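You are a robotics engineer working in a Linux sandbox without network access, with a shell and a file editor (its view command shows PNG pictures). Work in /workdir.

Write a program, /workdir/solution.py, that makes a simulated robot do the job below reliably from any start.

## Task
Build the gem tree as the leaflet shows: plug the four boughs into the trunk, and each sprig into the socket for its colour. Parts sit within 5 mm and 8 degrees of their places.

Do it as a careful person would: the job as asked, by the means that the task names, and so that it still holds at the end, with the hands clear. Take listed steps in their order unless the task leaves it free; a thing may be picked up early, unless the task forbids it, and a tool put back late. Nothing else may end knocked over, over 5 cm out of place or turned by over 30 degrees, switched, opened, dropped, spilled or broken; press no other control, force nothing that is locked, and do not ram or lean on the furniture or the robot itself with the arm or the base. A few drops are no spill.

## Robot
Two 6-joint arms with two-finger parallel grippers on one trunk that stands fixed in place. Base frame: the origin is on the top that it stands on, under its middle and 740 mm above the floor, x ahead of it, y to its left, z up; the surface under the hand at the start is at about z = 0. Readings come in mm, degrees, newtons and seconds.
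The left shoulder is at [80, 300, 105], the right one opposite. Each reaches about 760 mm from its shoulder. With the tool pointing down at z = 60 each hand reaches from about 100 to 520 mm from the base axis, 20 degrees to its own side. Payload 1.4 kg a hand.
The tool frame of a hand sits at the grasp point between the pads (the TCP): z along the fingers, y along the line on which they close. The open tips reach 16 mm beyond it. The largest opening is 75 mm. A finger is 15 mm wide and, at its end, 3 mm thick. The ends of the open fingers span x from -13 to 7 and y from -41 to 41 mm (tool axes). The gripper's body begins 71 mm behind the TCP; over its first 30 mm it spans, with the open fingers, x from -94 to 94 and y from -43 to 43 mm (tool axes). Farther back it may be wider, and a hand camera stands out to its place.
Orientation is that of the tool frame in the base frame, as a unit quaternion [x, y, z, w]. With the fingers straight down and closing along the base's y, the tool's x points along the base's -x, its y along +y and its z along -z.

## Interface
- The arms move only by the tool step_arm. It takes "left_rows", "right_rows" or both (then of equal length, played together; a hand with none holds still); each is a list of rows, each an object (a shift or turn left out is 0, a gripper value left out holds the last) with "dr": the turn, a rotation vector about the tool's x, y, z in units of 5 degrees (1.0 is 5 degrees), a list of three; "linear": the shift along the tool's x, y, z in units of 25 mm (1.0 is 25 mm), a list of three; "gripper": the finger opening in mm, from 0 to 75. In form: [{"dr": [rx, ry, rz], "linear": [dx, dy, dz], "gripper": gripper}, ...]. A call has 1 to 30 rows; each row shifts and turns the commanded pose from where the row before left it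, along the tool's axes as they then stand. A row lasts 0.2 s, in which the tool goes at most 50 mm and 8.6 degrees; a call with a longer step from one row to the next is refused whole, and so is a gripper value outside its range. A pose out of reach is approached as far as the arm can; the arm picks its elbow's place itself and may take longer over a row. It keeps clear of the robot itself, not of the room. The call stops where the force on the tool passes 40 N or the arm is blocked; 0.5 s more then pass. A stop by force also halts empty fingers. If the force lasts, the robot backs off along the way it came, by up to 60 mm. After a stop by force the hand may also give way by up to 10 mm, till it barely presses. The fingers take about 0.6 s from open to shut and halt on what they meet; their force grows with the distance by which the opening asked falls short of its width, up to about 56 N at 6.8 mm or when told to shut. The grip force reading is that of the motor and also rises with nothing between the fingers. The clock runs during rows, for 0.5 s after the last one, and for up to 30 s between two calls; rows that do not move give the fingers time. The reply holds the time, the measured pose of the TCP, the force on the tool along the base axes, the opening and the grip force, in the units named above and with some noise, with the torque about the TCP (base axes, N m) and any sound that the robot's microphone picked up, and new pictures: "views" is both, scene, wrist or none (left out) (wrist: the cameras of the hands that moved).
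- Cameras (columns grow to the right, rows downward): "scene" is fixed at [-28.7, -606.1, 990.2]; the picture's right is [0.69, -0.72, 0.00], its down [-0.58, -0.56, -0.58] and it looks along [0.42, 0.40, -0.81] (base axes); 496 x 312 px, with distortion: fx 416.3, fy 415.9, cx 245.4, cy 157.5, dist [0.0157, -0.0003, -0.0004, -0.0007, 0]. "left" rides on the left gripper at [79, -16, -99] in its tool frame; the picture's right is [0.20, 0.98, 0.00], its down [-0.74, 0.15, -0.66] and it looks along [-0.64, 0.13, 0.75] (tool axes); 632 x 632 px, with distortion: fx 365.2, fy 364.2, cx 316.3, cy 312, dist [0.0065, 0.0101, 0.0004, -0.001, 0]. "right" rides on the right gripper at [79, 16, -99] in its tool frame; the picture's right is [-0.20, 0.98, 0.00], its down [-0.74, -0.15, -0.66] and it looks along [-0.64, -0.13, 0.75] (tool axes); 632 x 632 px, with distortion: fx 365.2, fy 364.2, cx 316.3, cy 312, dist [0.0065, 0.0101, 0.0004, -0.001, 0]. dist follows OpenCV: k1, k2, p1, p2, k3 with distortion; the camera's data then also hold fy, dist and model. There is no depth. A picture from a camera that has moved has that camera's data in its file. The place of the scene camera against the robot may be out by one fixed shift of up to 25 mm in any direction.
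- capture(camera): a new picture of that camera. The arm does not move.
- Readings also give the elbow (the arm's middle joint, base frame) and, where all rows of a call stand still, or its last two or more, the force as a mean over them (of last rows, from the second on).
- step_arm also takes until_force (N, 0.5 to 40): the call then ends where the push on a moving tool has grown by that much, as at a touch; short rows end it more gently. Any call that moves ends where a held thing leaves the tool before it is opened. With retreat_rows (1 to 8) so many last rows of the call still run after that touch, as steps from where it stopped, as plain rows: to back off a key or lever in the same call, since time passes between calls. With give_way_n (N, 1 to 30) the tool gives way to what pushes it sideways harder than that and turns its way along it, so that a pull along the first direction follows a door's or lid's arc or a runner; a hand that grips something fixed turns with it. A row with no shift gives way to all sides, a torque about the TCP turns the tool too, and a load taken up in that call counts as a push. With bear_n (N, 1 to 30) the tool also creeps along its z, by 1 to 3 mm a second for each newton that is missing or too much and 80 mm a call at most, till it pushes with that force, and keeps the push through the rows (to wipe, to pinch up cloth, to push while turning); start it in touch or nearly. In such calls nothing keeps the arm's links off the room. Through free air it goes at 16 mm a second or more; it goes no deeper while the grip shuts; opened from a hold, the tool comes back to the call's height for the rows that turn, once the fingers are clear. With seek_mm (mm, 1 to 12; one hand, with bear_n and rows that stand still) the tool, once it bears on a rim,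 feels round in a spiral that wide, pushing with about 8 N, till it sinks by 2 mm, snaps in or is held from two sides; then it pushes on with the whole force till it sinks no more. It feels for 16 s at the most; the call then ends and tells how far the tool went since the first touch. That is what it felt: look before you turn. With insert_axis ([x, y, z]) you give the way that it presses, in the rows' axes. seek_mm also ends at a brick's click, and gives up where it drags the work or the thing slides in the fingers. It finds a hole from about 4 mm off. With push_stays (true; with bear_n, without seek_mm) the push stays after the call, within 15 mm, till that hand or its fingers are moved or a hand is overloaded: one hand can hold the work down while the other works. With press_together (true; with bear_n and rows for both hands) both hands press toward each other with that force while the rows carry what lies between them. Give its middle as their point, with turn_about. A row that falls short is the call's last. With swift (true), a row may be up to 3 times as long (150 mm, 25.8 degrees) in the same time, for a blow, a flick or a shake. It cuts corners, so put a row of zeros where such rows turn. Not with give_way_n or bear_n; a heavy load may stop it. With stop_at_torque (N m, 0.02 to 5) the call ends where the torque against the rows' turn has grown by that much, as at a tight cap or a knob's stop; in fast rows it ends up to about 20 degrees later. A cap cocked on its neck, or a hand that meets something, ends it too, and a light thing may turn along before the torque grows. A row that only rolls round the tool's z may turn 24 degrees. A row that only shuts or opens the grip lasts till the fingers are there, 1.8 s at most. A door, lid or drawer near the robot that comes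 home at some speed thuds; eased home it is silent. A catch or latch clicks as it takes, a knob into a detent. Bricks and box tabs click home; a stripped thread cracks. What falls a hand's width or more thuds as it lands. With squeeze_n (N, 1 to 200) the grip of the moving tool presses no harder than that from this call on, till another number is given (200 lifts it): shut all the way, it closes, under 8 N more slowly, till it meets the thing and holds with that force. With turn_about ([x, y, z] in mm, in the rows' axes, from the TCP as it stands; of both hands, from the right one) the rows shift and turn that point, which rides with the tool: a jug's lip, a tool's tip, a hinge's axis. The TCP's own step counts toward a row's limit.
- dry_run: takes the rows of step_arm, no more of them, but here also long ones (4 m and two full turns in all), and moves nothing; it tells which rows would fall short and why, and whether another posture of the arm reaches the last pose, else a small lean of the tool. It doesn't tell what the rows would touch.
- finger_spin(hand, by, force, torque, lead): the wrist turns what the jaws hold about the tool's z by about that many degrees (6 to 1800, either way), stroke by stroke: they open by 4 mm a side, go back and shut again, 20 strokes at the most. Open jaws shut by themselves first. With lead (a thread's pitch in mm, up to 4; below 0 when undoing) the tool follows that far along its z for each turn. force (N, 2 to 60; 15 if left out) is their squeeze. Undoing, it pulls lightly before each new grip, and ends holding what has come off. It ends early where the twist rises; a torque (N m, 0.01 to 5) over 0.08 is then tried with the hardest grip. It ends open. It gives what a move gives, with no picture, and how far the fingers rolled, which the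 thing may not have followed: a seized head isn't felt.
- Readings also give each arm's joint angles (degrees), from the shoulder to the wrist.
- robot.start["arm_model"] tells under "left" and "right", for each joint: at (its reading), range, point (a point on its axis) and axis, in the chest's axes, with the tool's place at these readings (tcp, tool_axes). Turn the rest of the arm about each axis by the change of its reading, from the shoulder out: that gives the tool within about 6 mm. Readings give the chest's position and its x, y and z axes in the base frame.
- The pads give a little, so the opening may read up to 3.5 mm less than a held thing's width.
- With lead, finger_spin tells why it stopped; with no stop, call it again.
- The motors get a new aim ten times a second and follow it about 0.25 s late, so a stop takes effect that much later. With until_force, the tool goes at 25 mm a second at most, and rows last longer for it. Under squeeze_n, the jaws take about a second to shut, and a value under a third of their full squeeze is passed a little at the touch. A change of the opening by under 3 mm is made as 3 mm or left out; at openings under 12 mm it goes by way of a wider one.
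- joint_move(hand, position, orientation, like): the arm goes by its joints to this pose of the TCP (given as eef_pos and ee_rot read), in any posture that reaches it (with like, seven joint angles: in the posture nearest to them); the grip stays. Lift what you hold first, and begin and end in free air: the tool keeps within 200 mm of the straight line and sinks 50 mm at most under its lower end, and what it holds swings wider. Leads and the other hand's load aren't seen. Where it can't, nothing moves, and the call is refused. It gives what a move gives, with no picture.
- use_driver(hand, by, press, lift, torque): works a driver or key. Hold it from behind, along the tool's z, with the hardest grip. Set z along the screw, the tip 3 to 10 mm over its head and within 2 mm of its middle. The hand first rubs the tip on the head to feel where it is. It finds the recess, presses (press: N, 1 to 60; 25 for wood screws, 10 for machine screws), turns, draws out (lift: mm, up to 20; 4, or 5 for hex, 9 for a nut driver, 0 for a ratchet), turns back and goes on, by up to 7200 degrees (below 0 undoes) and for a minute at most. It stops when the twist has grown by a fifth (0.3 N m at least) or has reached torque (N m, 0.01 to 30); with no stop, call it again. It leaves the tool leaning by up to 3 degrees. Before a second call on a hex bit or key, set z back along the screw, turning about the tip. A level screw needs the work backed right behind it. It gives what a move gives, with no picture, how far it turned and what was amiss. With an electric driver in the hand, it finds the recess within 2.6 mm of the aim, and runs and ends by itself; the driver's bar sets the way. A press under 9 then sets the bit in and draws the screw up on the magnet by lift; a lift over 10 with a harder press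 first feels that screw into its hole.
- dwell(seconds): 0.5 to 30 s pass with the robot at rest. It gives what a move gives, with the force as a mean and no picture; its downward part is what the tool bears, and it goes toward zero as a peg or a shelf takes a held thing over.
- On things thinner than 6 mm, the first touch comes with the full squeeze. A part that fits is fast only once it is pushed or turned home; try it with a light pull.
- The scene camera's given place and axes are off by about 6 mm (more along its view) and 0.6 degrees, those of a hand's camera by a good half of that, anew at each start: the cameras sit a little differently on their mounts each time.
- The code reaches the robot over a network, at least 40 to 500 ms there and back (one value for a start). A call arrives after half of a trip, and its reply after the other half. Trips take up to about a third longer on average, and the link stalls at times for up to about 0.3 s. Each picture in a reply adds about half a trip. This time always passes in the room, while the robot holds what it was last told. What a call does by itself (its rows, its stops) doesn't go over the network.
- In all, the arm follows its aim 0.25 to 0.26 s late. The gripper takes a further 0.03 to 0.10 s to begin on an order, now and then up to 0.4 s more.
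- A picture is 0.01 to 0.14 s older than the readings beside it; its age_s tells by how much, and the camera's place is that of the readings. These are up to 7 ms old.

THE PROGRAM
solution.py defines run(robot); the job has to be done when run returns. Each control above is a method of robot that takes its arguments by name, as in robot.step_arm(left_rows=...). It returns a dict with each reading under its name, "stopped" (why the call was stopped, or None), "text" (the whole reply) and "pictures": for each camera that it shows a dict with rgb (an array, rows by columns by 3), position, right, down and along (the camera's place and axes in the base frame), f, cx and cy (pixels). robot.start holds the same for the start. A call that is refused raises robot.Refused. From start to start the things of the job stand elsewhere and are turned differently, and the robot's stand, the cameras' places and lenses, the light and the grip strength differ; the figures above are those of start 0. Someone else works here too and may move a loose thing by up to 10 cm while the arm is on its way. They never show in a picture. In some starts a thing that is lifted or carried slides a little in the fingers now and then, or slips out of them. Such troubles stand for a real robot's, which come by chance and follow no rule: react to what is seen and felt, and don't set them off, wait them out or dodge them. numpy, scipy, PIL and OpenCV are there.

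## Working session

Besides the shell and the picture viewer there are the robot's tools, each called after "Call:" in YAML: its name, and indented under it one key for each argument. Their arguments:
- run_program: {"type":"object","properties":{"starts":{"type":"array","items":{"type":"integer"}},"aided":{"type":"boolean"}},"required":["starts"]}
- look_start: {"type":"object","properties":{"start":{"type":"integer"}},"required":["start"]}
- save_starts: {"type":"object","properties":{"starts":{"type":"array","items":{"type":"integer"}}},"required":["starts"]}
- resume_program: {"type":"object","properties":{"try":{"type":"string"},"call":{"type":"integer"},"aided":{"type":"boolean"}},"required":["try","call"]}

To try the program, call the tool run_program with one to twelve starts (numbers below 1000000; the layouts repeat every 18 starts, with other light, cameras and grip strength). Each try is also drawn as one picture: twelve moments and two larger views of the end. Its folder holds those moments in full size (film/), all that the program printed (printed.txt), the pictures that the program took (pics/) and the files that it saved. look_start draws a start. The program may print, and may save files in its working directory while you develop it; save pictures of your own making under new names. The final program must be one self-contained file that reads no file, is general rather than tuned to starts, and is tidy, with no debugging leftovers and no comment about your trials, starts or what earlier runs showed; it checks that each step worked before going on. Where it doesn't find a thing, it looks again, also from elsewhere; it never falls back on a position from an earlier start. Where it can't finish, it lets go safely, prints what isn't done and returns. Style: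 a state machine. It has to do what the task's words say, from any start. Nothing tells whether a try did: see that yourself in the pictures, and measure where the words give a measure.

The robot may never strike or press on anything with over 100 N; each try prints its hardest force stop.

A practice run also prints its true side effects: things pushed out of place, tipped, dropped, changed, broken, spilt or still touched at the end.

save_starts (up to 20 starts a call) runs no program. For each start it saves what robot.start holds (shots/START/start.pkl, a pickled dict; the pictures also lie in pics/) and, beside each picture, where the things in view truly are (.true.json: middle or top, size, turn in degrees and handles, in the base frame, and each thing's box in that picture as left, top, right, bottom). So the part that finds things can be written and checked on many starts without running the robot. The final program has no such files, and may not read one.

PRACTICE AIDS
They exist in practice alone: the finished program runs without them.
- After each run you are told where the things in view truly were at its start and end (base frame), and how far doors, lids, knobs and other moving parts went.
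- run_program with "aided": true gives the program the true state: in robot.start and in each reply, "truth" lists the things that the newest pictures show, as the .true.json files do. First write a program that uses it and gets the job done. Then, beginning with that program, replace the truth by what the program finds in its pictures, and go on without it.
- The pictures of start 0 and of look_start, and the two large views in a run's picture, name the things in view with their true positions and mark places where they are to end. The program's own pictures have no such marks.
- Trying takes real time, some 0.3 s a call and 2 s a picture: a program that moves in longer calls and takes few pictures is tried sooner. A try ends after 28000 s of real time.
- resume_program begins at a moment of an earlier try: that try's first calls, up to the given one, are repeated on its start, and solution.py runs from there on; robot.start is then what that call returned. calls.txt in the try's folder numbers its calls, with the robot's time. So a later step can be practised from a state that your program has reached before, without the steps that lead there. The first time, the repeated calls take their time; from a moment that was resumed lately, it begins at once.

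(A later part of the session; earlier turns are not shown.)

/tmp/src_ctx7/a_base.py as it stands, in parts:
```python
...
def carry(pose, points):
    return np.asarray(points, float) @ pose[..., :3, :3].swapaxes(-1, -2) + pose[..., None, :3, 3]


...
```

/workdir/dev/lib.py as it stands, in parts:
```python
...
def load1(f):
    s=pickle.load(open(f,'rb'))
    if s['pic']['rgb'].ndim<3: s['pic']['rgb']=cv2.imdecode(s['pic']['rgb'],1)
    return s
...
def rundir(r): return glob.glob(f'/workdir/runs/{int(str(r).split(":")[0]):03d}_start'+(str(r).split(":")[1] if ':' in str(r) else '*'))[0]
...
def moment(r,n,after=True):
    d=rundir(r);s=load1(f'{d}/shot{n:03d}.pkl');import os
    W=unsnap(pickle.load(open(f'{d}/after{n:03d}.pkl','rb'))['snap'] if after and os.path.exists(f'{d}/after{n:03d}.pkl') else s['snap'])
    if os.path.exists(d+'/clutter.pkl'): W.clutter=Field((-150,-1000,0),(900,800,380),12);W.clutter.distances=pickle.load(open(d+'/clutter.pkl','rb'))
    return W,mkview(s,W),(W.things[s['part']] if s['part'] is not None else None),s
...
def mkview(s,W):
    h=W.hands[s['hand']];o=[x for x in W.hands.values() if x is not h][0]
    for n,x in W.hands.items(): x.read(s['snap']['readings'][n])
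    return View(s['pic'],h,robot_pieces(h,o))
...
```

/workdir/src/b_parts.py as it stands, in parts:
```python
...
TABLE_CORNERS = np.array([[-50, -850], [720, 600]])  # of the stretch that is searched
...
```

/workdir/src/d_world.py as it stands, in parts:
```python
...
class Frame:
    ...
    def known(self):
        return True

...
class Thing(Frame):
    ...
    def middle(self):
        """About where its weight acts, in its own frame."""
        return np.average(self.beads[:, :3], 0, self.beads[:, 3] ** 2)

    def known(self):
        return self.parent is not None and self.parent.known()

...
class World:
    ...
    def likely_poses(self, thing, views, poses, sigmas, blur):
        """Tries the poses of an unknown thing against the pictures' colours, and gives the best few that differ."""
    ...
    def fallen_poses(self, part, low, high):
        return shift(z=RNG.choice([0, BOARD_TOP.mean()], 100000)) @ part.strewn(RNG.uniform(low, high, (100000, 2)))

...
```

```bash
cd /workdir; cat src/d_world.py
```

```text
# ---------------------------------------------------------------- what is known, and how surely

class Belief:
    """The state and covariance of one Kalman filter that all frames share."""

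    def __init__(self):
        self.state, self.cov = np.zeros(0), np.zeros((0, 0))

    def add(self, sigmas):
        slot = slice(len(self.state), len(self.state) + len(sigmas))
        self.state, self.cov = np.pad(self.state, (0, len(sigmas))), np.pad(self.cov, (0, len(sigmas)))
        self.reset(slot, sigmas)
        return slot

    def reset(self, slot, sigmas):
        self.state[slot] = self.cov[slot] = self.cov[:, slot] = 0
        self.cov[slot, slot] = np.diag(np.square(sigmas))

    def save(self):
        return self.state.copy(), self.cov.copy()

    def restore(self, saved):
        self.state, self.cov = saved[0].copy(), saved[1].copy()

    def measure(self, slopes, miss, sigma):
        """Takes in that a quantity, with these slopes over the state, is truly larger by a miss."""
        spread = self.cov @ slopes
        gain = spread / (slopes @ spread + sigma ** 2)
        self.state, self.cov = self.state + gain * miss, self.cov - np.outer(gain, spread)

    def informed(self, cov, information):
        """The covariance after a measurement."""
        cov = np.linalg.solve(np.eye(len(cov)) + cov @ information, cov)
        return (cov + cov.T) / 2


class Frame:
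    """An uncertain pose that rides on a parent frame."""

    def __init__(self, belief, parent=None, anchor=np.eye(4), sigmas=np.zeros(6)):
        self.belief, self.parent, self.anchor = belief, parent, anchor
        self.slot = belief.add(sigmas)

    def base(self):
        return self.parent.pose() @ self.anchor if self.parent else self.anchor

    def pose(self):
        return self.base() @ to_pose(self.belief.state[self.slot])

    def own_moves(self):
        base = self.base()
        return twists(base[:3, :3], carry(base, [self.belief.state[self.slot][:3]])[0])

    def moves(self):
        """The frame's twist for a change of each number of the state."""
        moves = self.parent.moves() if self.parent else np.zeros((6, len(self.belief.state)))
        moves[:, self.slot] = self.own_moves()
        return moves

    def put(self, parent, anchor, sigmas):
        """Forgets the pose and starts anew."""
        self.parent, self.anchor = parent, anchor
        self.belief.reset(self.slot, sigmas)

    def attach(self, parent):
        """Lets the frame ride on another parent from where it is now."""
        belief, pose, relative = self.belief, self.pose(), self.moves() - parent.moves()
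        self.parent, self.anchor = parent, inv(parent.pose()) @ pose
        belief.state[self.slot] = 0
        change = np.eye(len(belief.state))
        change[self.slot] = inv(self.own_moves()) @ relative
        belief.cov = change @ belief.cov @ change.T

    def loosen(self, sigmas, about=None):
        """Allows for a shift and a turn in the axes of a pose, by default its own."""
        about = self.pose() if about is None else about
        spread = inv(self.own_moves()) @ twists(about[:3, :3], about[:3, 3]) * sigmas
        self.belief.cov[self.slot, self.slot] += spread @ spread.T

    def point_moves(self, point, other):
        """How a point of this frame moves against another frame for a change of each number of the state."""
        return (inv(twists(np.eye(3), carry(self.pose(), [point])[0])) @ (self.moves() - other.moves()))[:3]

    def known(self):
        return True

    def rides_on(self, other):
        return self is other or (self.parent is not None and self.parent.rides_on(other))


class Thing(Frame):
    """A frame with a shape.  While its place is unknown it has no parent, and its pose is a guess."""

    def __init__(self, belief, name, shape, kind=None):
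        super().__init__(belief)
        self.name, self.shape, self.kind, self.sort = name, shape, kind, kind
        self.beads, self.plugged, self.home, self.searched = beads(shape), False, None, []

    def middle(self):
        """About where its weight acts, in its own frame."""
        return np.average(self.beads[:, :3], 0, self.beads[:, 3] ** 2)

    def known(self):
        return self.parent is not None and self.parent.known()

    def forget(self, guess=None):
        self.put(None, self.pose() if guess is None else guess, np.zeros(6))
        self.plugged = False

    def drawn(self):
        """Its pose and the pieces that show: a peg in its hole doesn't."""
        return self.pose(), self.shape[self.plugged:]

    def strewn(self, spots):
        """Random poses in which it touches the table, with its middle over these spots."""
        heading, cosine, spin = RNG.uniform([0, -1, 0], [360, 1, 360], (2000, 3)).T
        poses = turn(Z, heading) @ turn(X, np.degrees(np.arccos(cosine))) @ turn(Z, spin) @ shift(*-self.middle())
        turned = carry_beads(poses, self.beads)
        poses = shift(z=(turned[..., 3] - turned[..., Z]).max(1)) @ poses
        return shift(*spots.T) @ RNG.choice(poses, len(spots))


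class Seat:
    """A socket or cup with the sort of part that the leaflet shows in it, a board's hole, or a place on the table."""

    def __init__(self, holder, place, sort=None):
        self.holder, self.place, self.sort = holder, place, sort
        self.part, self.failures, self.onward = None, 0, 0

    def pose(self):
        return self.holder.pose() @ self.place

    def offset(self, part):
        return inv(self.pose()) @ part.pose()


class Hand(Thing):
    """The tool frame.  Each joint is truly off its reading by an offset, a give under gravity,
    a play that depends on the way it last turned, and a rest that drifts as the arm moves."""

    ERROR_GUESS = np.concatenate([np.zeros(6), [0, 0.05, 0.05, 0.3, 1, 0], [-0.15] + [-0.03] * 5, np.zeros(6)])
    DRIFT = np.array([0.07, 0.06, 0.07, 0.1, 0.1, 0.1])
    ERROR_SIGMAS = np.concatenate([[1, 1.2, 1.2, 2, 2, 2], [0, 0.08, 0.08, 0.4, 0.7, 0], [0.1] * 6, DRIFT])

    def __init__(self, belief, name, stand):
        super().__init__(belief, name, [])
        self.errors = belief.add(self.ERROR_SIGMAS)
        self.drift = slice(self.errors.stop - 6, self.errors.stop)
        self.foot = Frame(belief, stand, shift(60, -300 * SIDE[name]), [1, 1, 1, 0.1, 0.1, 0])
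        self.camera = Frame(belief, self, CAMERA[name], [2.5, 2.5, 2.5, 0.5, 0.5, 0.5])
        self.eye, self.reading, self.mishaps = Eye(), None, []

    def known(self):
        return True

    def read(self, reading):
        """Takes joint angles, the ways that the joints last turned, and the opening."""
        if self.reading is not None:
            belief, drift = self.belief, self.drift
            kept = np.exp(-norm(reading.joints - self.reading.joints) / 25)
            belief.state[drift] *= kept
            belief.cov[drift] *= kept
            belief.cov[:, drift] *= kept
            belief.cov[drift, drift] += np.diag(self.DRIFT ** 2) * (1 - kept ** 2)
        self.reading, self.shape = reading, hand_shape(reading.opening)
        self.effects = self.error_effects(reading.joints, reading.ways)

    def unsettle(self, sigma):
        """Allows for the joints being farther off than they mostly are."""
        self.belief.cov[self.drift, self.drift] += sigma ** 2 * np.eye(6)

    def error_effects(self, joints, ways):
        torques = gravity_torques(self.name, joint_frames(self.name, joints))
        return np.hstack([np.eye(6), np.diag(torques), np.diag(ways), np.eye(6)])

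    def joint_errors(self, effects):
        return effects @ (self.ERROR_GUESS + self.belief.state[self.errors])

    def joints(self):
        return self.reading.joints + self.joint_errors(self.effects)

    def limits(self):
        return np.array([JOINT_LOW, JOINT_HIGH]) + self.joint_errors(self.effects)

    def joint_room(self, joints):
        """Degrees left to the nearest joint limit."""
        low, high = self.limits()
        return np.nan_to_num(np.minimum(joints - low, high - joints).min(-1), nan=-99)

    def joints_for(self, poses):
        return solve_joints(self.name, inv(self.stand()) @ poses)

    def stand(self):
        """Takes poses from the arm's ideal kinematics to the base frame."""
        return self.foot.pose() @ inv(self.foot.anchor)

    def pose(self):
        return self.stand() @ tool_pose(self.name, self.joints())

    def moves(self):
        moves, frames = self.foot.moves(), self.stand() @ joint_frames(self.name, self.joints())
        moves[:, self.errors] = joint_twists(self.name, frames) @ self.effects
        return moves


class Agreement(dict):
    """For each thing, how much of its outline is due in a picture and how much of that is there."""

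    def due(self, things):
        return sum(self[thing][0] for thing in things if thing in self)

    def share(self, things):
        return sum(self[thing][1] for thing in things if thing in self) / (self.due(things) + 1)


class Matcher:
    """Fits the belief to one picture."""

    def __init__(self, view, things):
        self.view, self.hand, self.belief = view, view.hand, view.hand.belief
        self.things = [thing for thing in things if thing.known()] + [view.hand]

    def draw(self):
        self.hand.read(self.view.reading)
        self.camera = self.hand.camera.pose()
        self.sketch = Sketch(self.view, self.camera, [thing.drawn() for thing in self.things])
        return self.sketch

    def chosen(self, things):
        """Which outline points belong to these things."""
        return np.isin(self.sketch.owner, [k for k, thing in enumerate(self.things) if thing in things])

    def family(self, head):
        return [thing for thing in self.things if thing is head or (thing.rides_on(head) and head is not self.hand)]

    def relative_moves(self, thing):
        return thing.moves() - self.hand.camera.moves()

    def fit(self, things):
        """Updates the belief from the outlines of these things; tells how unlikely the change was."""
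        belief, (start, cov) = self.belief, self.belief.save()
        self.draw()
        rough_cov = cov
        for thing in things:
            rough_cov = self.seek(thing, [other for other in self.family(thing) if other in things], rough_cov)
        for reach in (7, 4, 3):
            information, pull = self.edge_pull(things, reach)
            pull += information @ (belief.state - start)
            belief.cov = belief.informed(cov, information)
            belief.state = start + belief.cov @ pull
            self.draw()
        change = belief.state - start
        return np.sqrt(max(change @ (pull - information @ change), 0))

    def seek(self, thing, family, cov):
        """Where a thing's place in the picture is unsure, tries many poses on blurred maps and takes the best."""
        sketch, view = self.sketch, self.view
        mine = np.flatnonzero(self.chosen(family))
        if len(mine) < 25:
            return cov
        mine = RNG.permutation(mine)[:300]
        pose = thing.pose()
        to_world = twists(pose[:3, :3], pose[:3, 3])
        moves = inv(to_world) @ self.relative_moves(thing)
        prior = moves @ cov @ moves.T + 1e-4 * np.eye(6)
        shifts = sketch.pixel_moves(self.camera)[mine] @ to_world
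        gram = np.einsum("nij,nik->jk", shifts, shifts) / len(mine)
        spread = np.sqrt(np.trace(gram @ prior))
        if spread < 2 or (spread > 25 and len(mine) < 60):
            return cov
        to_camera = inv(self.camera) @ pose
        points, normals = carry(inv(to_camera), sketch.points[mine]), sketch.normals[mine]
        material, scale = sketch.material[mine], sketch.scale[mine]
        sigmas = sketch.sigmas[sketch.piece[mine]] * scale
        tries = RNG.multivariate_normal(np.zeros(6), prior * 1.5, int(np.clip(150 * spread, 600, 4000)))
        for blur in [b for b in (8, 8, 8, 4, 4, 2, 2) if b < spread]:
            pixels = view.project(carry(to_camera @ to_pose(tries), points))
            inset = np.where(material <= COPPER, np.minimum(blur, 3 * scale), blur)
            contrast = (view.material(material, pixels - inset[:, None] * normals, blur)
                        - view.material(material, pixels + 1.5 * blur * normals, blur)) * view.inside(pixels)
            weights = np.where(material <= COPPER, 1.5, 1) / (1 + (sigmas / blur) ** 2 / 4)
            merit = contrast @ weights * min(0.5, 100 / weights.sum()) - 0.5 * np.sum(tries @ inv(prior) * tries, 1)
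            best = tries[np.argsort(-merit)[:30]]
            jitter = RNG.multivariate_normal(np.zeros(6), inv(3 * inv(prior) + gram / (0.5 * blur) ** 2), 570)
            tries = np.vstack([best, np.tile(best, (19, 1)) + jitter])
        self.belief.state += cov @ moves.T @ inv(prior) @ best[0]
        self.draw()
        return self.belief.informed(cov, moves.T @ gram @ moves)

    def edge_pull(self, things, reach):
        """The information in the edges found near the outlines, and their pull on the state."""
        sketch, size = self.sketch, len(self.belief.state)
        offsets, found = sketch.find_edges(reach)
        found &= self.chosen(things)
        slopes = np.einsum("ni,nij->nj", sketch.normals, sketch.pixel_moves(self.camera))
        truth = sketch.sigmas[sketch.piece] * sketch.scale
        sigmas = np.sqrt(truth ** 2 + 0.5 ** 2 + (0.4 * (reach - 3)) ** 2)
        weights = 1 / (sigmas ** 2 + (offsets / 1.5) ** 2)
        rows = np.column_stack([slopes, offsets, sketch.normals, np.ones(len(offsets))])
        sums = np.zeros((len(self.things), 7, 7))
        for number in np.unique(sketch.piece[found]):
            mine = found & (sketch.piece == number)
            gram = rows[mine].T @ (weights[mine, None] * rows[mine])
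            shared = gram[7:, 7:] + np.eye(3) / (np.array([0.15, 0.15, 0.3]) ** 2 + truth[mine].mean() ** 2 / 2)
            sums[sketch.owners[number]] += gram[:7, :7] - gram[:7, 7:] @ np.linalg.solve(shared, gram[7:, :7])
        information, pull = np.zeros((size, size)), np.zeros(size)
        for thing, gram in zip(self.things, sums):
            if gram.any():
                moves = self.relative_moves(thing)
                information += moves.T @ gram[:6, :6] @ moves
                pull += moves.T @ gram[:6, 6]
        return information, pull

    def agreement(self):
        sketch = self.sketch
        offsets, found = sketch.find_edges(4)
        truth = sketch.sigmas[sketch.piece]
        hits = found & (abs(offsets) < 1.3 + 1.5 * truth * sketch.scale)
        due, seen = (np.bincount(sketch.owner, w, len(self.things)) for w in (sketch.weights, sketch.weights * hits))
        return Agreement(zip(self.things, np.column_stack([due, seen])))


class World:
    """All things of the job, and the ways to find them and to follow them."""

    GEM_COUNTS = (4, 2, 4, 2, 1)
    NUDGED, MOVED = [4, 4, 0, 0, 0, 1.5], [40, 40, 0, 0, 0, 8]
    RISEN, FALLEN = [1, 1, 6, 4, 4, 4], [4, 4, 4, 8, 8, 8]
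    BOUGH_PLAY, SPRIG_PLAY = [0.3, 0.3, 0.2, 1, 0.7, 1.5], [0.3, 0.3, 0.2, 1, 1, 0]

    def __init__(self):
        belief = self.belief = Belief()
        self.table = Frame(belief)
        stand = Frame(belief, anchor=shift(z=-2) @ turn(Y, -0.7), sigmas=[0, 0, 4, 0.8, 0.8, 0])
        self.hands = {name: Hand(belief, name, stand) for name in SIDE}
        self.trunk = Thing(belief, "trunk", trunk_shape())
        self.bough_board = Thing(belief, "board of boughs", board_shape(0))
        self.sprig_board = Thing(belief, "board of sprigs", board_shape(1))
        self.bases = [self.trunk, self.bough_board, self.sprig_board]
        self.boughs, self.sprigs = [], []
        for hole, kind, heading in zip(BOUGH_HOLES, ["long", "short"] * 2, [-90, 90] * 2):
            self.boughs.append(Thing(belief, f"{kind} bough", bough_shape(kind), kind))
            self.plug(self.boughs[-1], Seat(self.bough_board, shift(*hole, BOARD_TOP[0]) @ turn(Z, heading)))
        for hole in SPRIG_HOLES:
            self.sprigs.append(Thing(belief, "sprig", sprig_shape(ANY_GEM), "sprig"))
            self.plug(self.sprigs[-1], Seat(self.sprig_board, shift(*hole, BOARD_TOP[1])))
        self.parts = self.boughs + self.sprigs
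        self.things = self.bases + self.parts
        self.clutter = self.bare_spots = None
        self.colour_votes = np.zeros((len(self.sprigs), len(GEMS)))

    def plug(self, part, seat):
        sag, play = (0, self.SPRIG_PLAY) if part.kind == "sprig" else (BOUGH_SAG[part.kind], self.BOUGH_PLAY)
        part.put(seat.holder, seat.place @ turn(Y, sag), play)
        part.plugged, part.home = True, seat

    def family(self, head):
        return [thing for thing in self.things if thing.rides_on(head)]

    def observe(self, view, doubts=None):
        """Fits all things to a picture, and tells the agreement.  A thing that disagrees is given the leeways named
        in doubts, one after the other, and fitted again; if that doesn't help it is left out and told as missing."""
        belief, matcher = self.belief, Matcher(view, self.things)
        doubts = {**{base: [(self.NUDGED,), (self.MOVED,)] for base in self.bases}, **(doubts or {})}
        matcher.draw()
        sizes = {thing: matcher.chosen(matcher.family(thing)).sum() for thing in matcher.things}
        things = sorted(matcher.things, key=lambda thing: (thing is not view.hand, -sizes[thing]))
        prior, missing = belief.save(), []
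        surprise, agreement = matcher.fit(things), matcher.agreement()
        for thing, leeway in [(thing, leeway) for thing in things for leeway in doubts.get(thing, [])]:
            family = [other for other in matcher.family(thing) if other in things]
            share = agreement.share(family)
            if agreement.due(family) < 25 or (share > (0.6 if thing in self.bases else 0.85) and surprise < 5):
                continue
            fitted = belief.save()
            belief.restore(prior)
            thing.loosen(*leeway)
            view.hand.unsettle(0.3 * (thing in self.bases))
            loosened = belief.save()
            new_surprise, new = matcher.fit(things), matcher.agreement()
            gain = new.share(family) - share + 0.02 * max(surprise - max(new_surprise, 3), 0)
            gone = share < 0.35 and (agreement.due([thing]) < 25 or agreement.share([thing]) < 0.5)
            if new.share(family) > 0.55 and new.due(family) > 0.5 * agreement.due(family) and gain > 0.12:
                prior, surprise, agreement = loosened, new_surprise, new
            elif gone and leeway is doubts[thing][-1]:
                missing.append(thing)
                things = [other for other in things if other not in family]
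                belief.restore(prior)
                surprise, agreement = matcher.fit(things), matcher.agreement()
            else:
                belief.restore(fitted)
        agreement.view, agreement.gems = view, self.gems_seen(matcher)
        faded = [sprig for sprig, (due, *colours) in agreement.gems.items() if due > 1000 and max(colours) < 0.15 * due]
        agreement.missing = missing + faded
        return agreement

    def learn_colours(self, gems):
        """Shares out the colours of the kit among the sprigs by all that was seen of them."""
        self.colour_votes += [gems.get(sprig, np.zeros(6))[1:] for sprig in self.sprigs]
        shares = self.colour_votes / (self.colour_votes.sum(1, keepdims=True) + 50)
        kit = np.repeat(list(GEMS), self.GEM_COUNTS)
        for sprig, k in zip(self.sprigs, linear_sum_assignment(-shares[:, kit - GREEN])[1]):
            sprig.sort, sprig.name, sprig.shape[-1].material = kit[k], f"{GEMS[kit[k]]} sprig", kit[k]

    def gems_seen(self, matcher):
        """For each sprig, the pixels due to its ball and how many of them show each colour."""
        sketch = matcher.draw()
        owners = np.where(sketch.materials >= GREEN, sketch.owners + 1, 0)[sketch.ids].ravel()
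        layers = [None] + [matcher.view.maps[gem].ravel() / 255 for gem in GEMS]
        counts = np.array([np.bincount(owners, layer, len(matcher.things) + 1)[1:] for layer in layers]).T
        return {thing: count for thing, count in zip(matcher.things, counts) if thing.kind == "sprig"}

    def probes(self, thing):
        """Points of a thing and of the table round it, with the materials that they should show."""
        points, materials = [], []
        for member in self.family(thing):
            local = inv(thing.pose()) @ member.pose()
            for part in member.shape[member.plugged:]:
                spots = beads([part])[:, :3]
                if part.ground and part.material != HOLE:
                    rim = part.points[RNG.integers(len(part.points), size=60)]
                    top = np.ones(30) * part.points[:, Z].max()
                    spots = np.column_stack([rim[:30, :2] * RNG.uniform(0.4, 0.9, (30, 1)), top])
                    points += list((rim[30:] * [1, 1, 0]) * (1 + 30 / norm(rim[30:, :2], axis=1, keepdims=True)))
                    materials += [TABLE] * 30
                points += list(carry(local, spots))
                materials += [part.material] * len(spots)
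        chosen = RNG.permutation(len(points))
        chosen = np.concatenate([chosen[np.array(materials)[chosen] == m][:20] for m in set(materials)])
        return np.array(points)[chosen], np.array(materials)[chosen]

    def likely_poses(self, thing, views, poses, sigmas, blur):
        """Tries the poses of an unknown thing against the pictures' colours, and gives the best few that differ."""
        sights = []
        for view in views:
            sketch = Matcher(view, self.things).draw()
            free = (sketch.grounds | (sketch.owners < 0))[sketch.ids].astype(np.uint8)
            free = cv2.erode(free, np.ones((9, 9)))
            maps = np.array([cv2.GaussianBlur(m * free, (0, 0), blur) for m in view.maps])
            sights.append((view, inv(view.hand.camera.pose()), free, maps))
        points, materials = self.probes(thing)
        groups = np.array([(materials == m) / np.sum(materials == m) for m in set(materials)]).T

        def merit(poses):
            if len(poses) > 2000:
                return np.concatenate([merit(half) for half in np.array_split(poses, 2)])
            total, count = np.zeros((2, len(poses), len(points)))
            for view, to_camera, free, maps in sights:
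                near = view.inside(view.project((to_camera @ poses)[:, :3, 3]), -200)
                pixels = view.project(carry(to_camera @ poses[near], points))
                cells = np.clip(pixels, 0, view.size - 1).astype(int)
                valid = view.inside(pixels) * free[cells[..., 1], cells[..., 0]]
                total[near] += valid * np.sqrt(maps[materials, cells[..., 1], cells[..., 0]] / 255)
                count[near] += valid
            return np.log((total + 0.03) / (count + 0.3) @ groups + 0.02).sum(1)

        for step in (10, 7, 5, 3, 2):
            poses = np.repeat(poses[np.argsort(-merit(poses))[:200]], 10, 0)
            middles = shift(*carry(poses, [points.mean(0)])[:, 0].T)
            jitter = to_pose(RNG.normal(0, np.multiply(sigmas, step / sigmas[0]), (len(poses), 6)))
            poses = middles @ jitter @ inv(middles) @ poses
        poses, best = poses[np.argsort(-merit(poses))], []
        while len(poses) and len(best) < 4:
            best.append(poses[0])
            poses = poses[norm(carry(poses, points) - carry(poses[0], points), axis=2).mean(1) > 25]
        return best

    def try_poses(self, thing, views, poses, sigmas):
        """Fits a thing to these pictures from each pose, and leaves it where its outline is best seen, if anywhere."""
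        before, best_merit = self.belief.save(), 0
        best = None, thing.anchor, before
        for pose in poses:
            self.belief.restore(before)
            thing.put(self.table, pose, sigmas)
            family, matchers = self.family(thing), [Matcher(view, self.things) for view in views]
            matchers.sort(key=lambda matcher: -matcher.draw().weights[matcher.chosen(family)].sum())
            merit = -10
            for matcher in matchers[:3]:
                matcher.fit([matcher.hand] + family)
                agreement = matcher.agreement()
                merit += agreement.due(family) * (agreement.share(family) - 0.55)
                for sprig, (due, *colours) in self.gems_seen(matcher).items():
                    if sprig in family and sprig.sort in GEMS:
                        merit += 30 * (colours[sprig.sort - GREEN] - 0.3 * due) / (due + 500)
            if merit > best_merit:
                best, best_merit = (self.table, pose, self.belief.save()), merit
        thing.parent, thing.anchor, belief = best
        self.belief.restore(belief)

    def try_both_ways(self, base, views):
        """A board with its parts looks much the same when it is turned half round."""
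        self.try_poses(base, views, base.pose() @ turn(Z, [0, 0, 180, 180]), [7, 7, 0, 0, 0, 2])

    def find_base(self, base, views):
        spots = grid(*(range(low, high, 25) for low, high in zip(*TABLE_CORNERS)), range(0, 360, 20))
        for other in self.bases:
            if other.known():
                spots = spots[norm(spots[:, :2] - other.pose()[:2, 3], axis=1) > 120]
        x, y, heading = spots.T
        sigmas, unfitted = [15, 15, 0, 0, 0, 8], self.belief.save()
        self.try_poses(base, views, self.likely_poses(base, views, shift(x, y) @ turn(Z, heading), sigmas, 5), sigmas)
        if base.known():
            base.forget()
            self.belief.restore(unfitted)
            self.try_both_ways(base, views)

    def fallen_poses(self, part, low, high):
        return shift(z=RNG.choice([0, BOARD_TOP.mean()], 100000)) @ part.strewn(RNG.uniform(low, high, (100000, 2)))

    def find_part(self, part, views):
        """Looks for a part round where it is guessed to lie."""
        spot = carry(part.pose(), [part.middle()])[0, :2]
        poses = self.likely_poses(part, views, self.fallen_poses(part, spot - 130, spot + 130), self.FALLEN, 3)
        self.try_poses(part, views, poses, self.FALLEN)

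    def guess_part(self, part, views):
        """Makes a new guess at where a part lies, on the stretches of the table that haven't been searched closely."""
        poses = self.fallen_poses(part, *TABLE_CORNERS)
        fresh = (cdist(poses[:, :2, 3], part.searched).min(1) > 90) & (self.clutter(poses[:, :3, 3]) > 5)
        part.forget(self.likely_poses(part, views, poses[fresh], self.FALLEN, 5)[0])
```

```bash
cd /workdir; sed -n 362,402p runs/024_start81/log.txt | cut -c1-160; ls runs/024_start81 | grep -v "shot\|after"; cat dev/show.py | head -40
```

```text
lift t=785 real=876 left open 40.7
     slide miss [-0.4  0.4  3.6] F [ 0.4  0.5 -1. ]
   pic 141l all 0.95/121 part 0.98/46 holder 0.00/0 tip [ 128.5 -138.5 -100.5] rot [ 1.1  1.3 -0. ] slid [ 0.1 -0.3 -0.   0.1 -0.7 -0.2] doubt 0.70
bring t=790 real=882 left open 40.3
  SETBACK the left arm stopped: stopped in row 7 (left hand): the held thing left the tool; the commanded pose is now the measured one
recover t=793 real=885 left open 0.0
resume t=797 real=887 left open 46.7
choose t=797 real=887 left open 46.7
search t=797 real=887 left open 46.7
   pic 142l all 0.92/73
   pic 143l all 0.88/314
   pic 144l all 0.86/117
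   pic 145r all 0.00/0
   pic 146r all 0.50/1
   pic 147l all 0.76/55
   pic 148l all 0.93/302
   pic 149l all 0.93/140
   pic 150l all 0.91/372
   pic 151r all 0.76/121
   pic 152r all 0.88/509
   pic 153r all 0.93/43
   pic 154r all 0.98/112
choose t=888 real=946 right open 47.1
search t=888 real=946 right open 47.1
   pic 155r all 0.88/487
   pic 156l all 0.85/329
   pic 157l all 0.86/416
   pic 158r all 0.00/0
   pic 159r all 0.00/0
   pic 160l all 0.97/37
   pic 161l all 0.98/227
   pic 162l all 0.96/86
   pic 163l all 0.90/442
   pic 164r all 0.70/135
   pic 165r all 0.86/576
   pic 166r all 0.90/19
   pic 167r all 0.96/81
choose t=993 real=1015 right open 47.1
search t=993 real=1015 right open 47.1
   pic 168r all 0.89/545
   pic 169l all 0.80/422
calls.txt
clutter.pkl
film
film.png
log.txt
moves.pkl
pics
printed.txt
solution.py
from lib import *
r=sys.argv[1];ims=[];crop=None;size=500;after=True;raw=False
for a in sys.argv[2:]:
    if a=='z': crop=(200,130,260);continue
    if a=='f': crop=None;continue
    if a=='b': after=not after;continue
    if a=='raw': raw=not raw;continue
    if a[0]=='s': size=int(a[1:]);continue
    W,v,p,s=moment(r,int(a),after);sk=Matcher(v,W.things).draw()
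    if raw: sk.pixels=sk.pixels[:0]
    ims.append(draw(sk,crop,size,a,4))
sheet(ims,min(len(ims),1600//size))
```

```bash
cd /workdir/dev; python3 show.py 024:81 s400 raw 142 143 144 147 148 149 150 151 152 159 160 162
```

```text
(no output)
```

View /workdir/v/a.png

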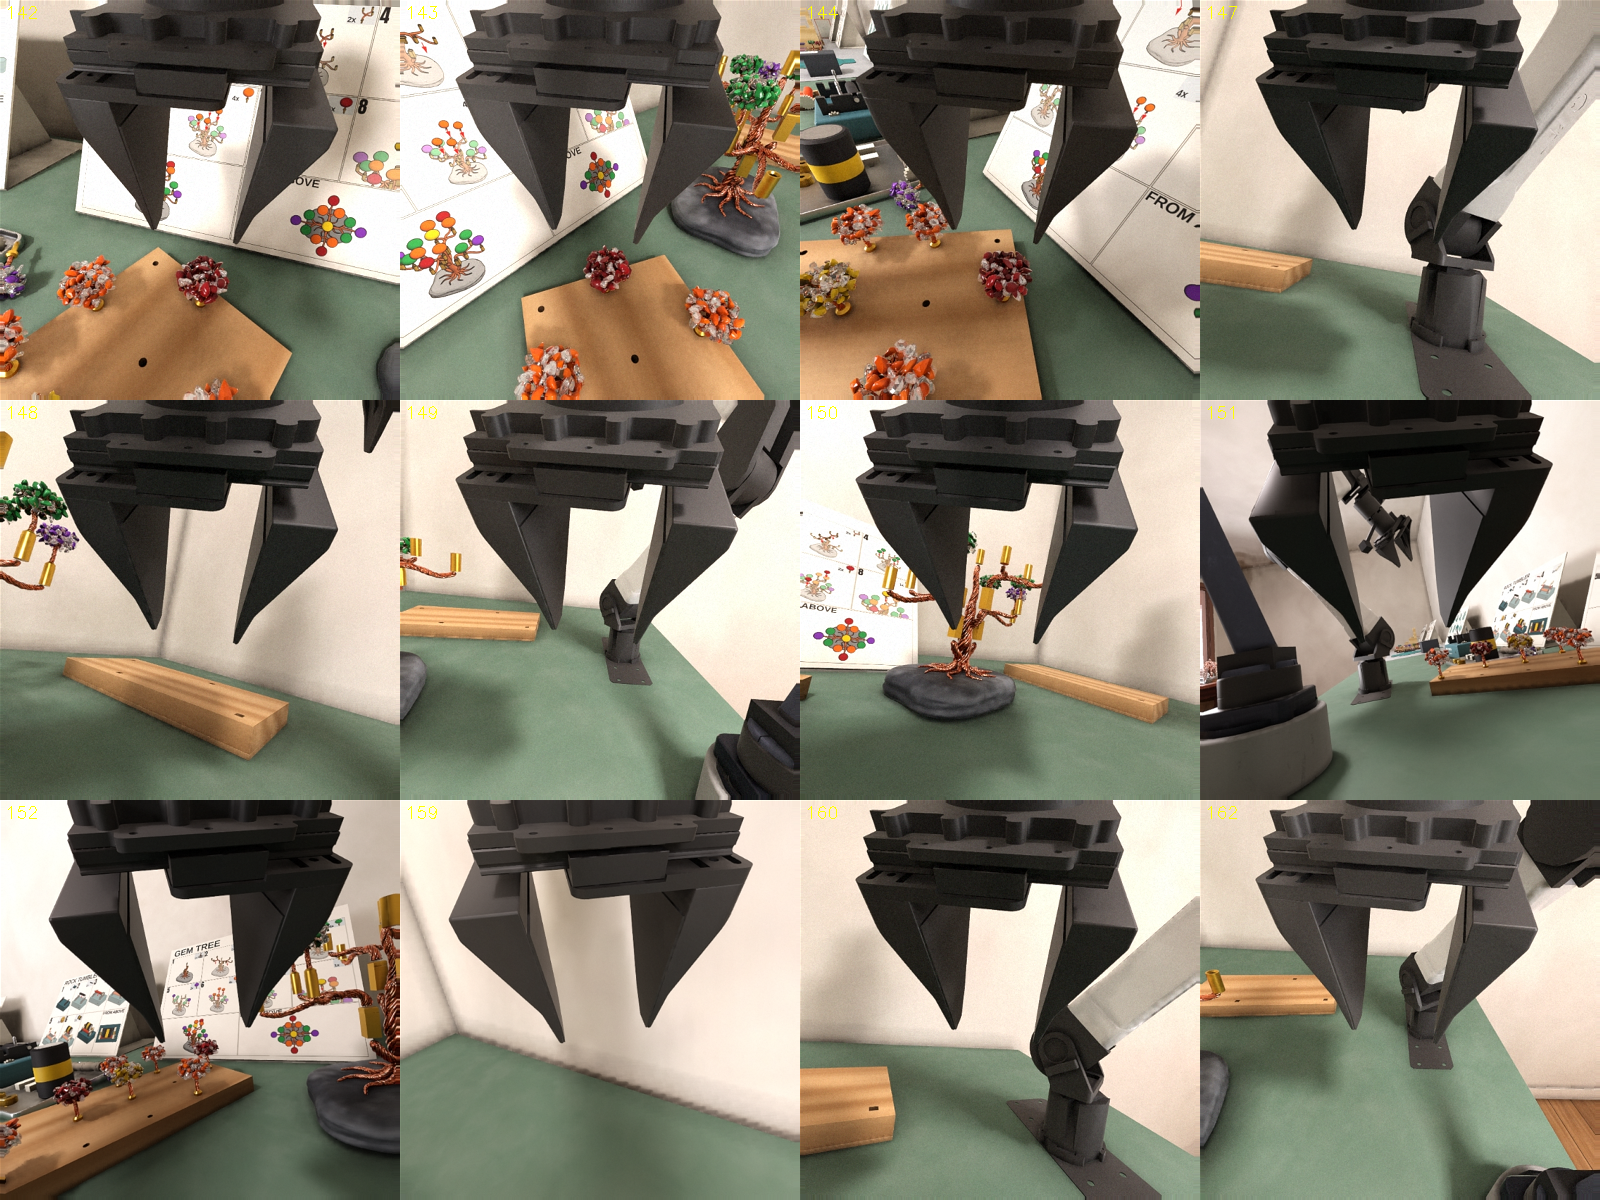

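```bash
cd /workdir/dev; cat t8.py lib.py | head -90; python3 show.py 024:81 s400 raw 153 154 155 156 157 161 163 164 165 166 167 168
```

```text
from lib import *
import re
r=sys.argv[1];lines=open(rundir(r)+'/log.txt').read().split('\n')
for i,l in enumerate(lines):
    if l.startswith('search') and 'pic' in lines[i+1]:
        n=int(re.search(r'pic (\d+)',lines[i+1])[1]);W,v,p,s=moment(r,n);print(n,p.name,GEMS.get(p.sort),carry(p.pose(),[p.middle()])[0].round())
import glob,pickle,sys,time
for _f in sorted(glob.glob('/workdir/src/[a-z]_*.py')): exec(compile(open(_f).read(),_f,'exec'),globals())
np.set_printoptions(precision=2,suppress=True,linewidth=170)
def load1(f):
    s=pickle.load(open(f,'rb'))
    if s['pic']['rgb'].ndim<3: s['pic']['rgb']=cv2.imdecode(s['pic']['rgb'],1)
    return s
def load(d): return [load1(f) for f in sorted(glob.glob(d+'/shot*.pkl'))]
def rundir(r): return glob.glob(f'/workdir/runs/{int(str(r).split(":")[0]):03d}_start'+(str(r).split(":")[1] if ':' in str(r) else '*'))[0]
def unsnap(sn):
    W=World();W.belief.restore(sn['belief'])
    for t,(p,a,pl,so) in zip(W.things,sn['things']):
        t.parent=None if p is None else W.table if p=='table' else W.hands[p] if isinstance(p,str) else W.things[p];t.anchor,t.plugged,t.sort=a,pl,so
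        if so in GEMS: t.shape[-1].material=so
    for n,h in W.hands.items(): h.read(sn['readings'][n]);h.eye.casts=list(sn['casts'][n])
    return W
def moment(r,n,after=True):
    d=rundir(r);s=load1(f'{d}/shot{n:03d}.pkl');import os
    W=unsnap(pickle.load(open(f'{d}/after{n:03d}.pkl','rb'))['snap'] if after and os.path.exists(f'{d}/after{n:03d}.pkl') else s['snap'])
    if os.path.exists(d+'/clutter.pkl'): W.clutter=Field((-150,-1000,0),(900,800,380),12);W.clutter.distances=pickle.load(open(d+'/clutter.pkl','rb'))
    return W,mkview(s,W),(W.things[s['part']] if s['part'] is not None else None),s
def sheet(ims,cols,name='a'):
    H=max(i.shape[0] for i in ims);W=max(i.shape[1] for i in ims)
    ims=[cv2.copyMakeBorder(i,0,H-i.shape[0],0,W-i.shape[1],0) for i in ims]
    while len(ims)%cols: ims.append(ims[0]*0)
    cv2.imwrite(f'/workdir/v/{name}.png',np.vstack([np.hstack(ims[i:i+cols]) for i in range(0,len(ims),cols)]))
def draw(sk,crop=None,size=800,label='',reach=0):
    x0,y0,w=crop or (0,0,632);k=size/w
    im=cv2.warpAffine(sk.view.rgb[:,:,::-1],np.array([[-k,0,size-1+k*x0],[0,-k,size-1+k*y0]]),(size,size),flags=cv2.INTER_CUBIC)
    col=[(255,255,0)]*len(sk.pixels)
    if reach and len(sk.pixels):
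        r,f=sk.find_edges(reach);col=[(0,255,0) if a and abs(b)<1 else (0,255,255) if a else (255,0,255) for a,b in zip(f,r)]
    for p,c in zip(sk.pixels,col):
        q=size-1-k*(p-[x0,y0]);cv2.circle(im,(int(q[0]*8),int(q[1]*8)),7,c,-1,cv2.LINE_AA,3)
    cv2.putText(im,label,(5,18),0,.55,(0,255,255),1);return im
def mkview(s,W):
    h=W.hands[s['hand']];o=[x for x in W.hands.values() if x is not h][0]
    for n,x in W.hands.items(): x.read(s['snap']['readings'][n])
    return View(s['pic'],h,robot_pieces(h,o))
def xyh(t): p=t.pose();return np.r_[p[:3,3],np.degrees(np.arctan2(p[1,0],p[0,0]))].round(1)
def plot(series,w=480,h=300,label=''):
    im=np.full((h,w,3),255,np.uint8);P=np.vstack([np.c_[x,y] for x,y in series]);lo,hi=P.min(0),P.max(0)+1e-9
    for (x,y),c in zip(series,[(200,0,0),(0,0,220),(0,150,0),(0,0,0)]*3):
        q=((np.c_[x,y]-lo)/(hi-lo)*[w-30,30-h]+[15,h-15]).astype(np.int32);cv2.polylines(im,[q],False,c,1,cv2.LINE_AA)
        for p in q: cv2.circle(im,tuple(int(v) for v in p),2,c,-1)
    cv2.putText(im,f'{label} x {lo[0]:.1f}..{hi[0]:.1f} y {lo[1]:.2f}..{hi[1]:.2f}',(5,12),0,.45,(0,0,0));return im
```

View /workdir/v/a.png

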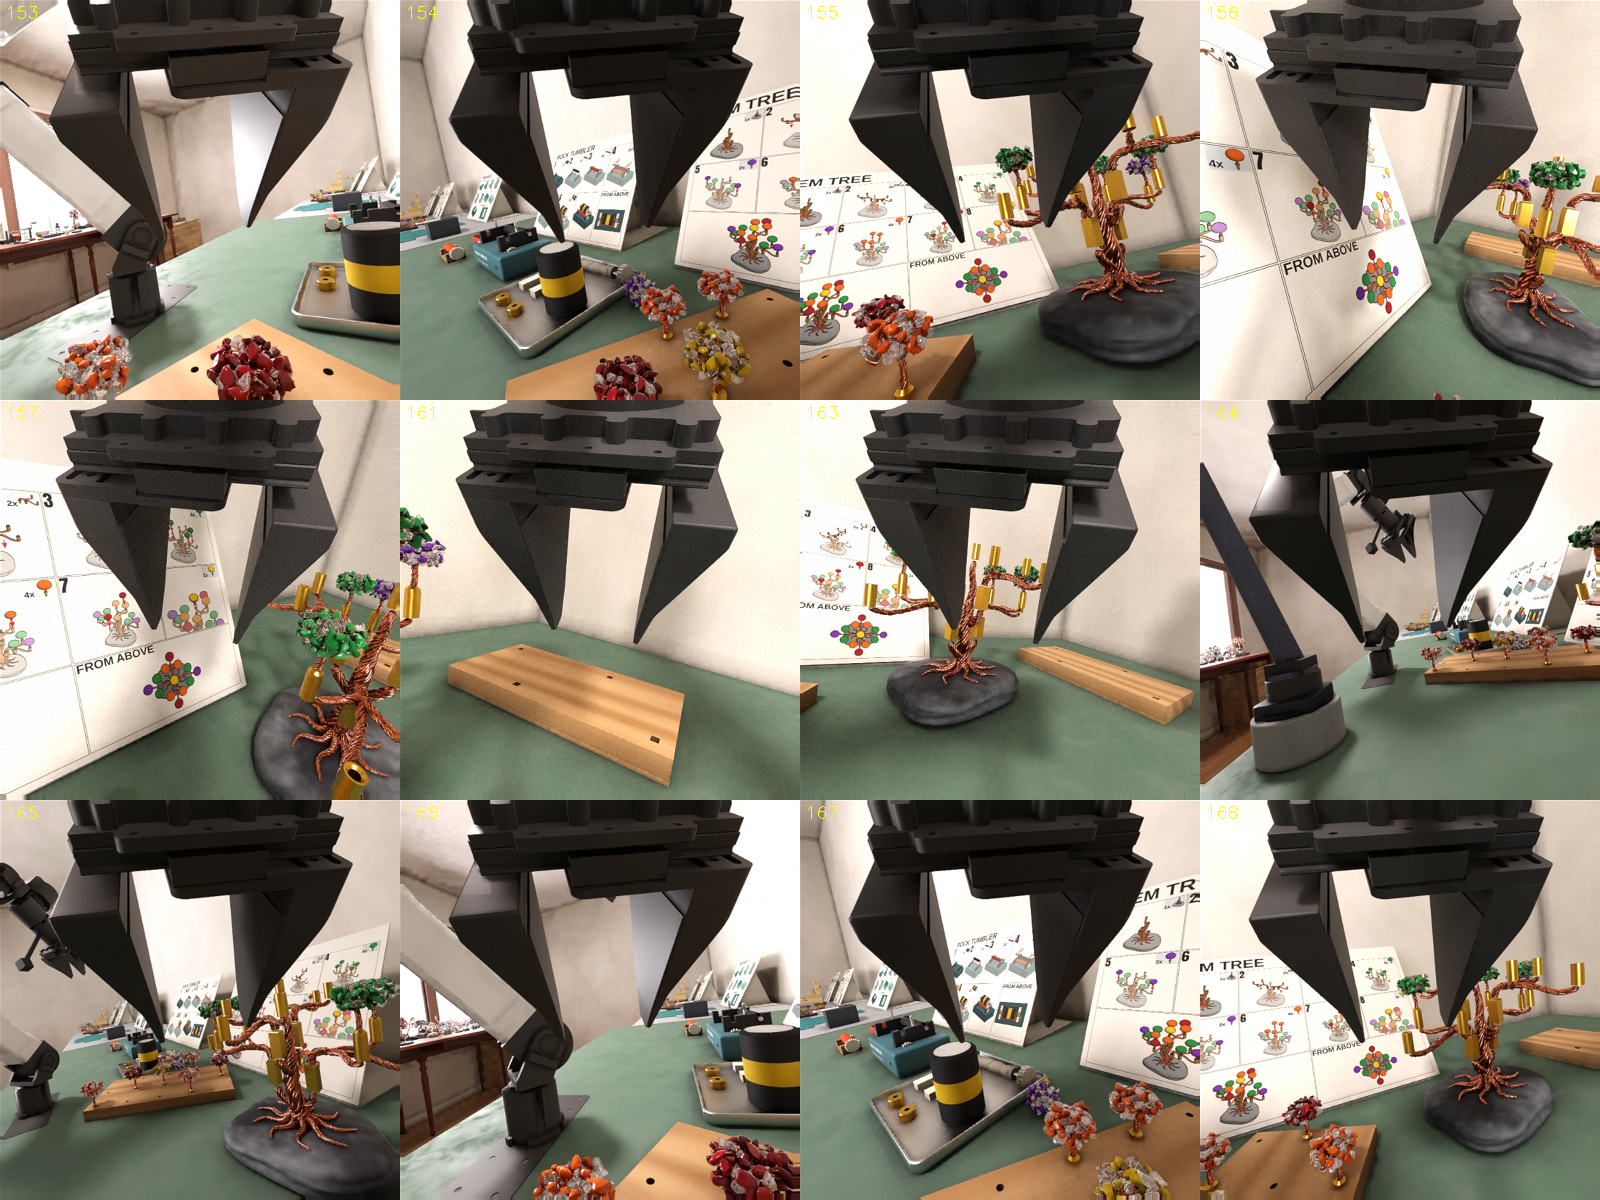

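```bash
cd /workdir/dev; python3 t8.py 024:81; cat > t10.py <<'E'
from lib import *
r=sys.argv[1];ns=[int(a) for a in sys.argv[2:]]
W,v,p,s=moment(r,ns[-1]);d=rundir(r)
views=[mkview(load1(f'{d}/shot{n:03d}.pkl'),W) for n in ns]
print(p.name,p.sort,p.known(),'clutter at truth',W.clutter(np.array([[408.,294,21],[408,294,40],[400,280,21]])))
for lim in (5,-1):
    poses=W.fallen_poses(p,*TABLE_CORNERS);ok=W.clutter(poses[:,:3,3])>lim
    print(lim,[carry(q,[p.middle()])[0].round() for q in W.likely_poses(p,views,poses[ok],W.FALLEN,5)])
E
python3 t10.py 024:81 145 146 147 148 149 150 151 152 153 154; python3 t10.py 024:81 142 143 144 145 146 147 148 149 150 151 152 153 154
```

```text
142 sprig purple [433. 131. 149.]
155 sprig purple [536. -13.  49.]
168 sprig purple [476.  -6.  59.]
181 sprig purple [504. 165.  60.]
194 sprig purple [707. 325.   7.]
207 sprig purple [406.  50.  65.]
264 sprig orange [398.  56. 216.]
270 sprig orange [245.   7.  73.]
sprig 7 False clutter at truth [50.   50.48 64.  ]
5 [array([550.,  46.,  44.]), array([541., -13.,  49.]), array([514.,  -9.,  50.]), array([512.,  41.,  53.])]
-1 [array([541., -13.,  48.]), array([534.,  44.,  47.]), array([560.,  47.,  46.])]
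sprig 7 False clutter at truth [50.   50.48 64.  ]
5 [array([537.,  48.,  50.]), array([549., -12.,  46.])]
-1 [array([543.,  47.,  46.]), array([549., -14.,  46.])]
```

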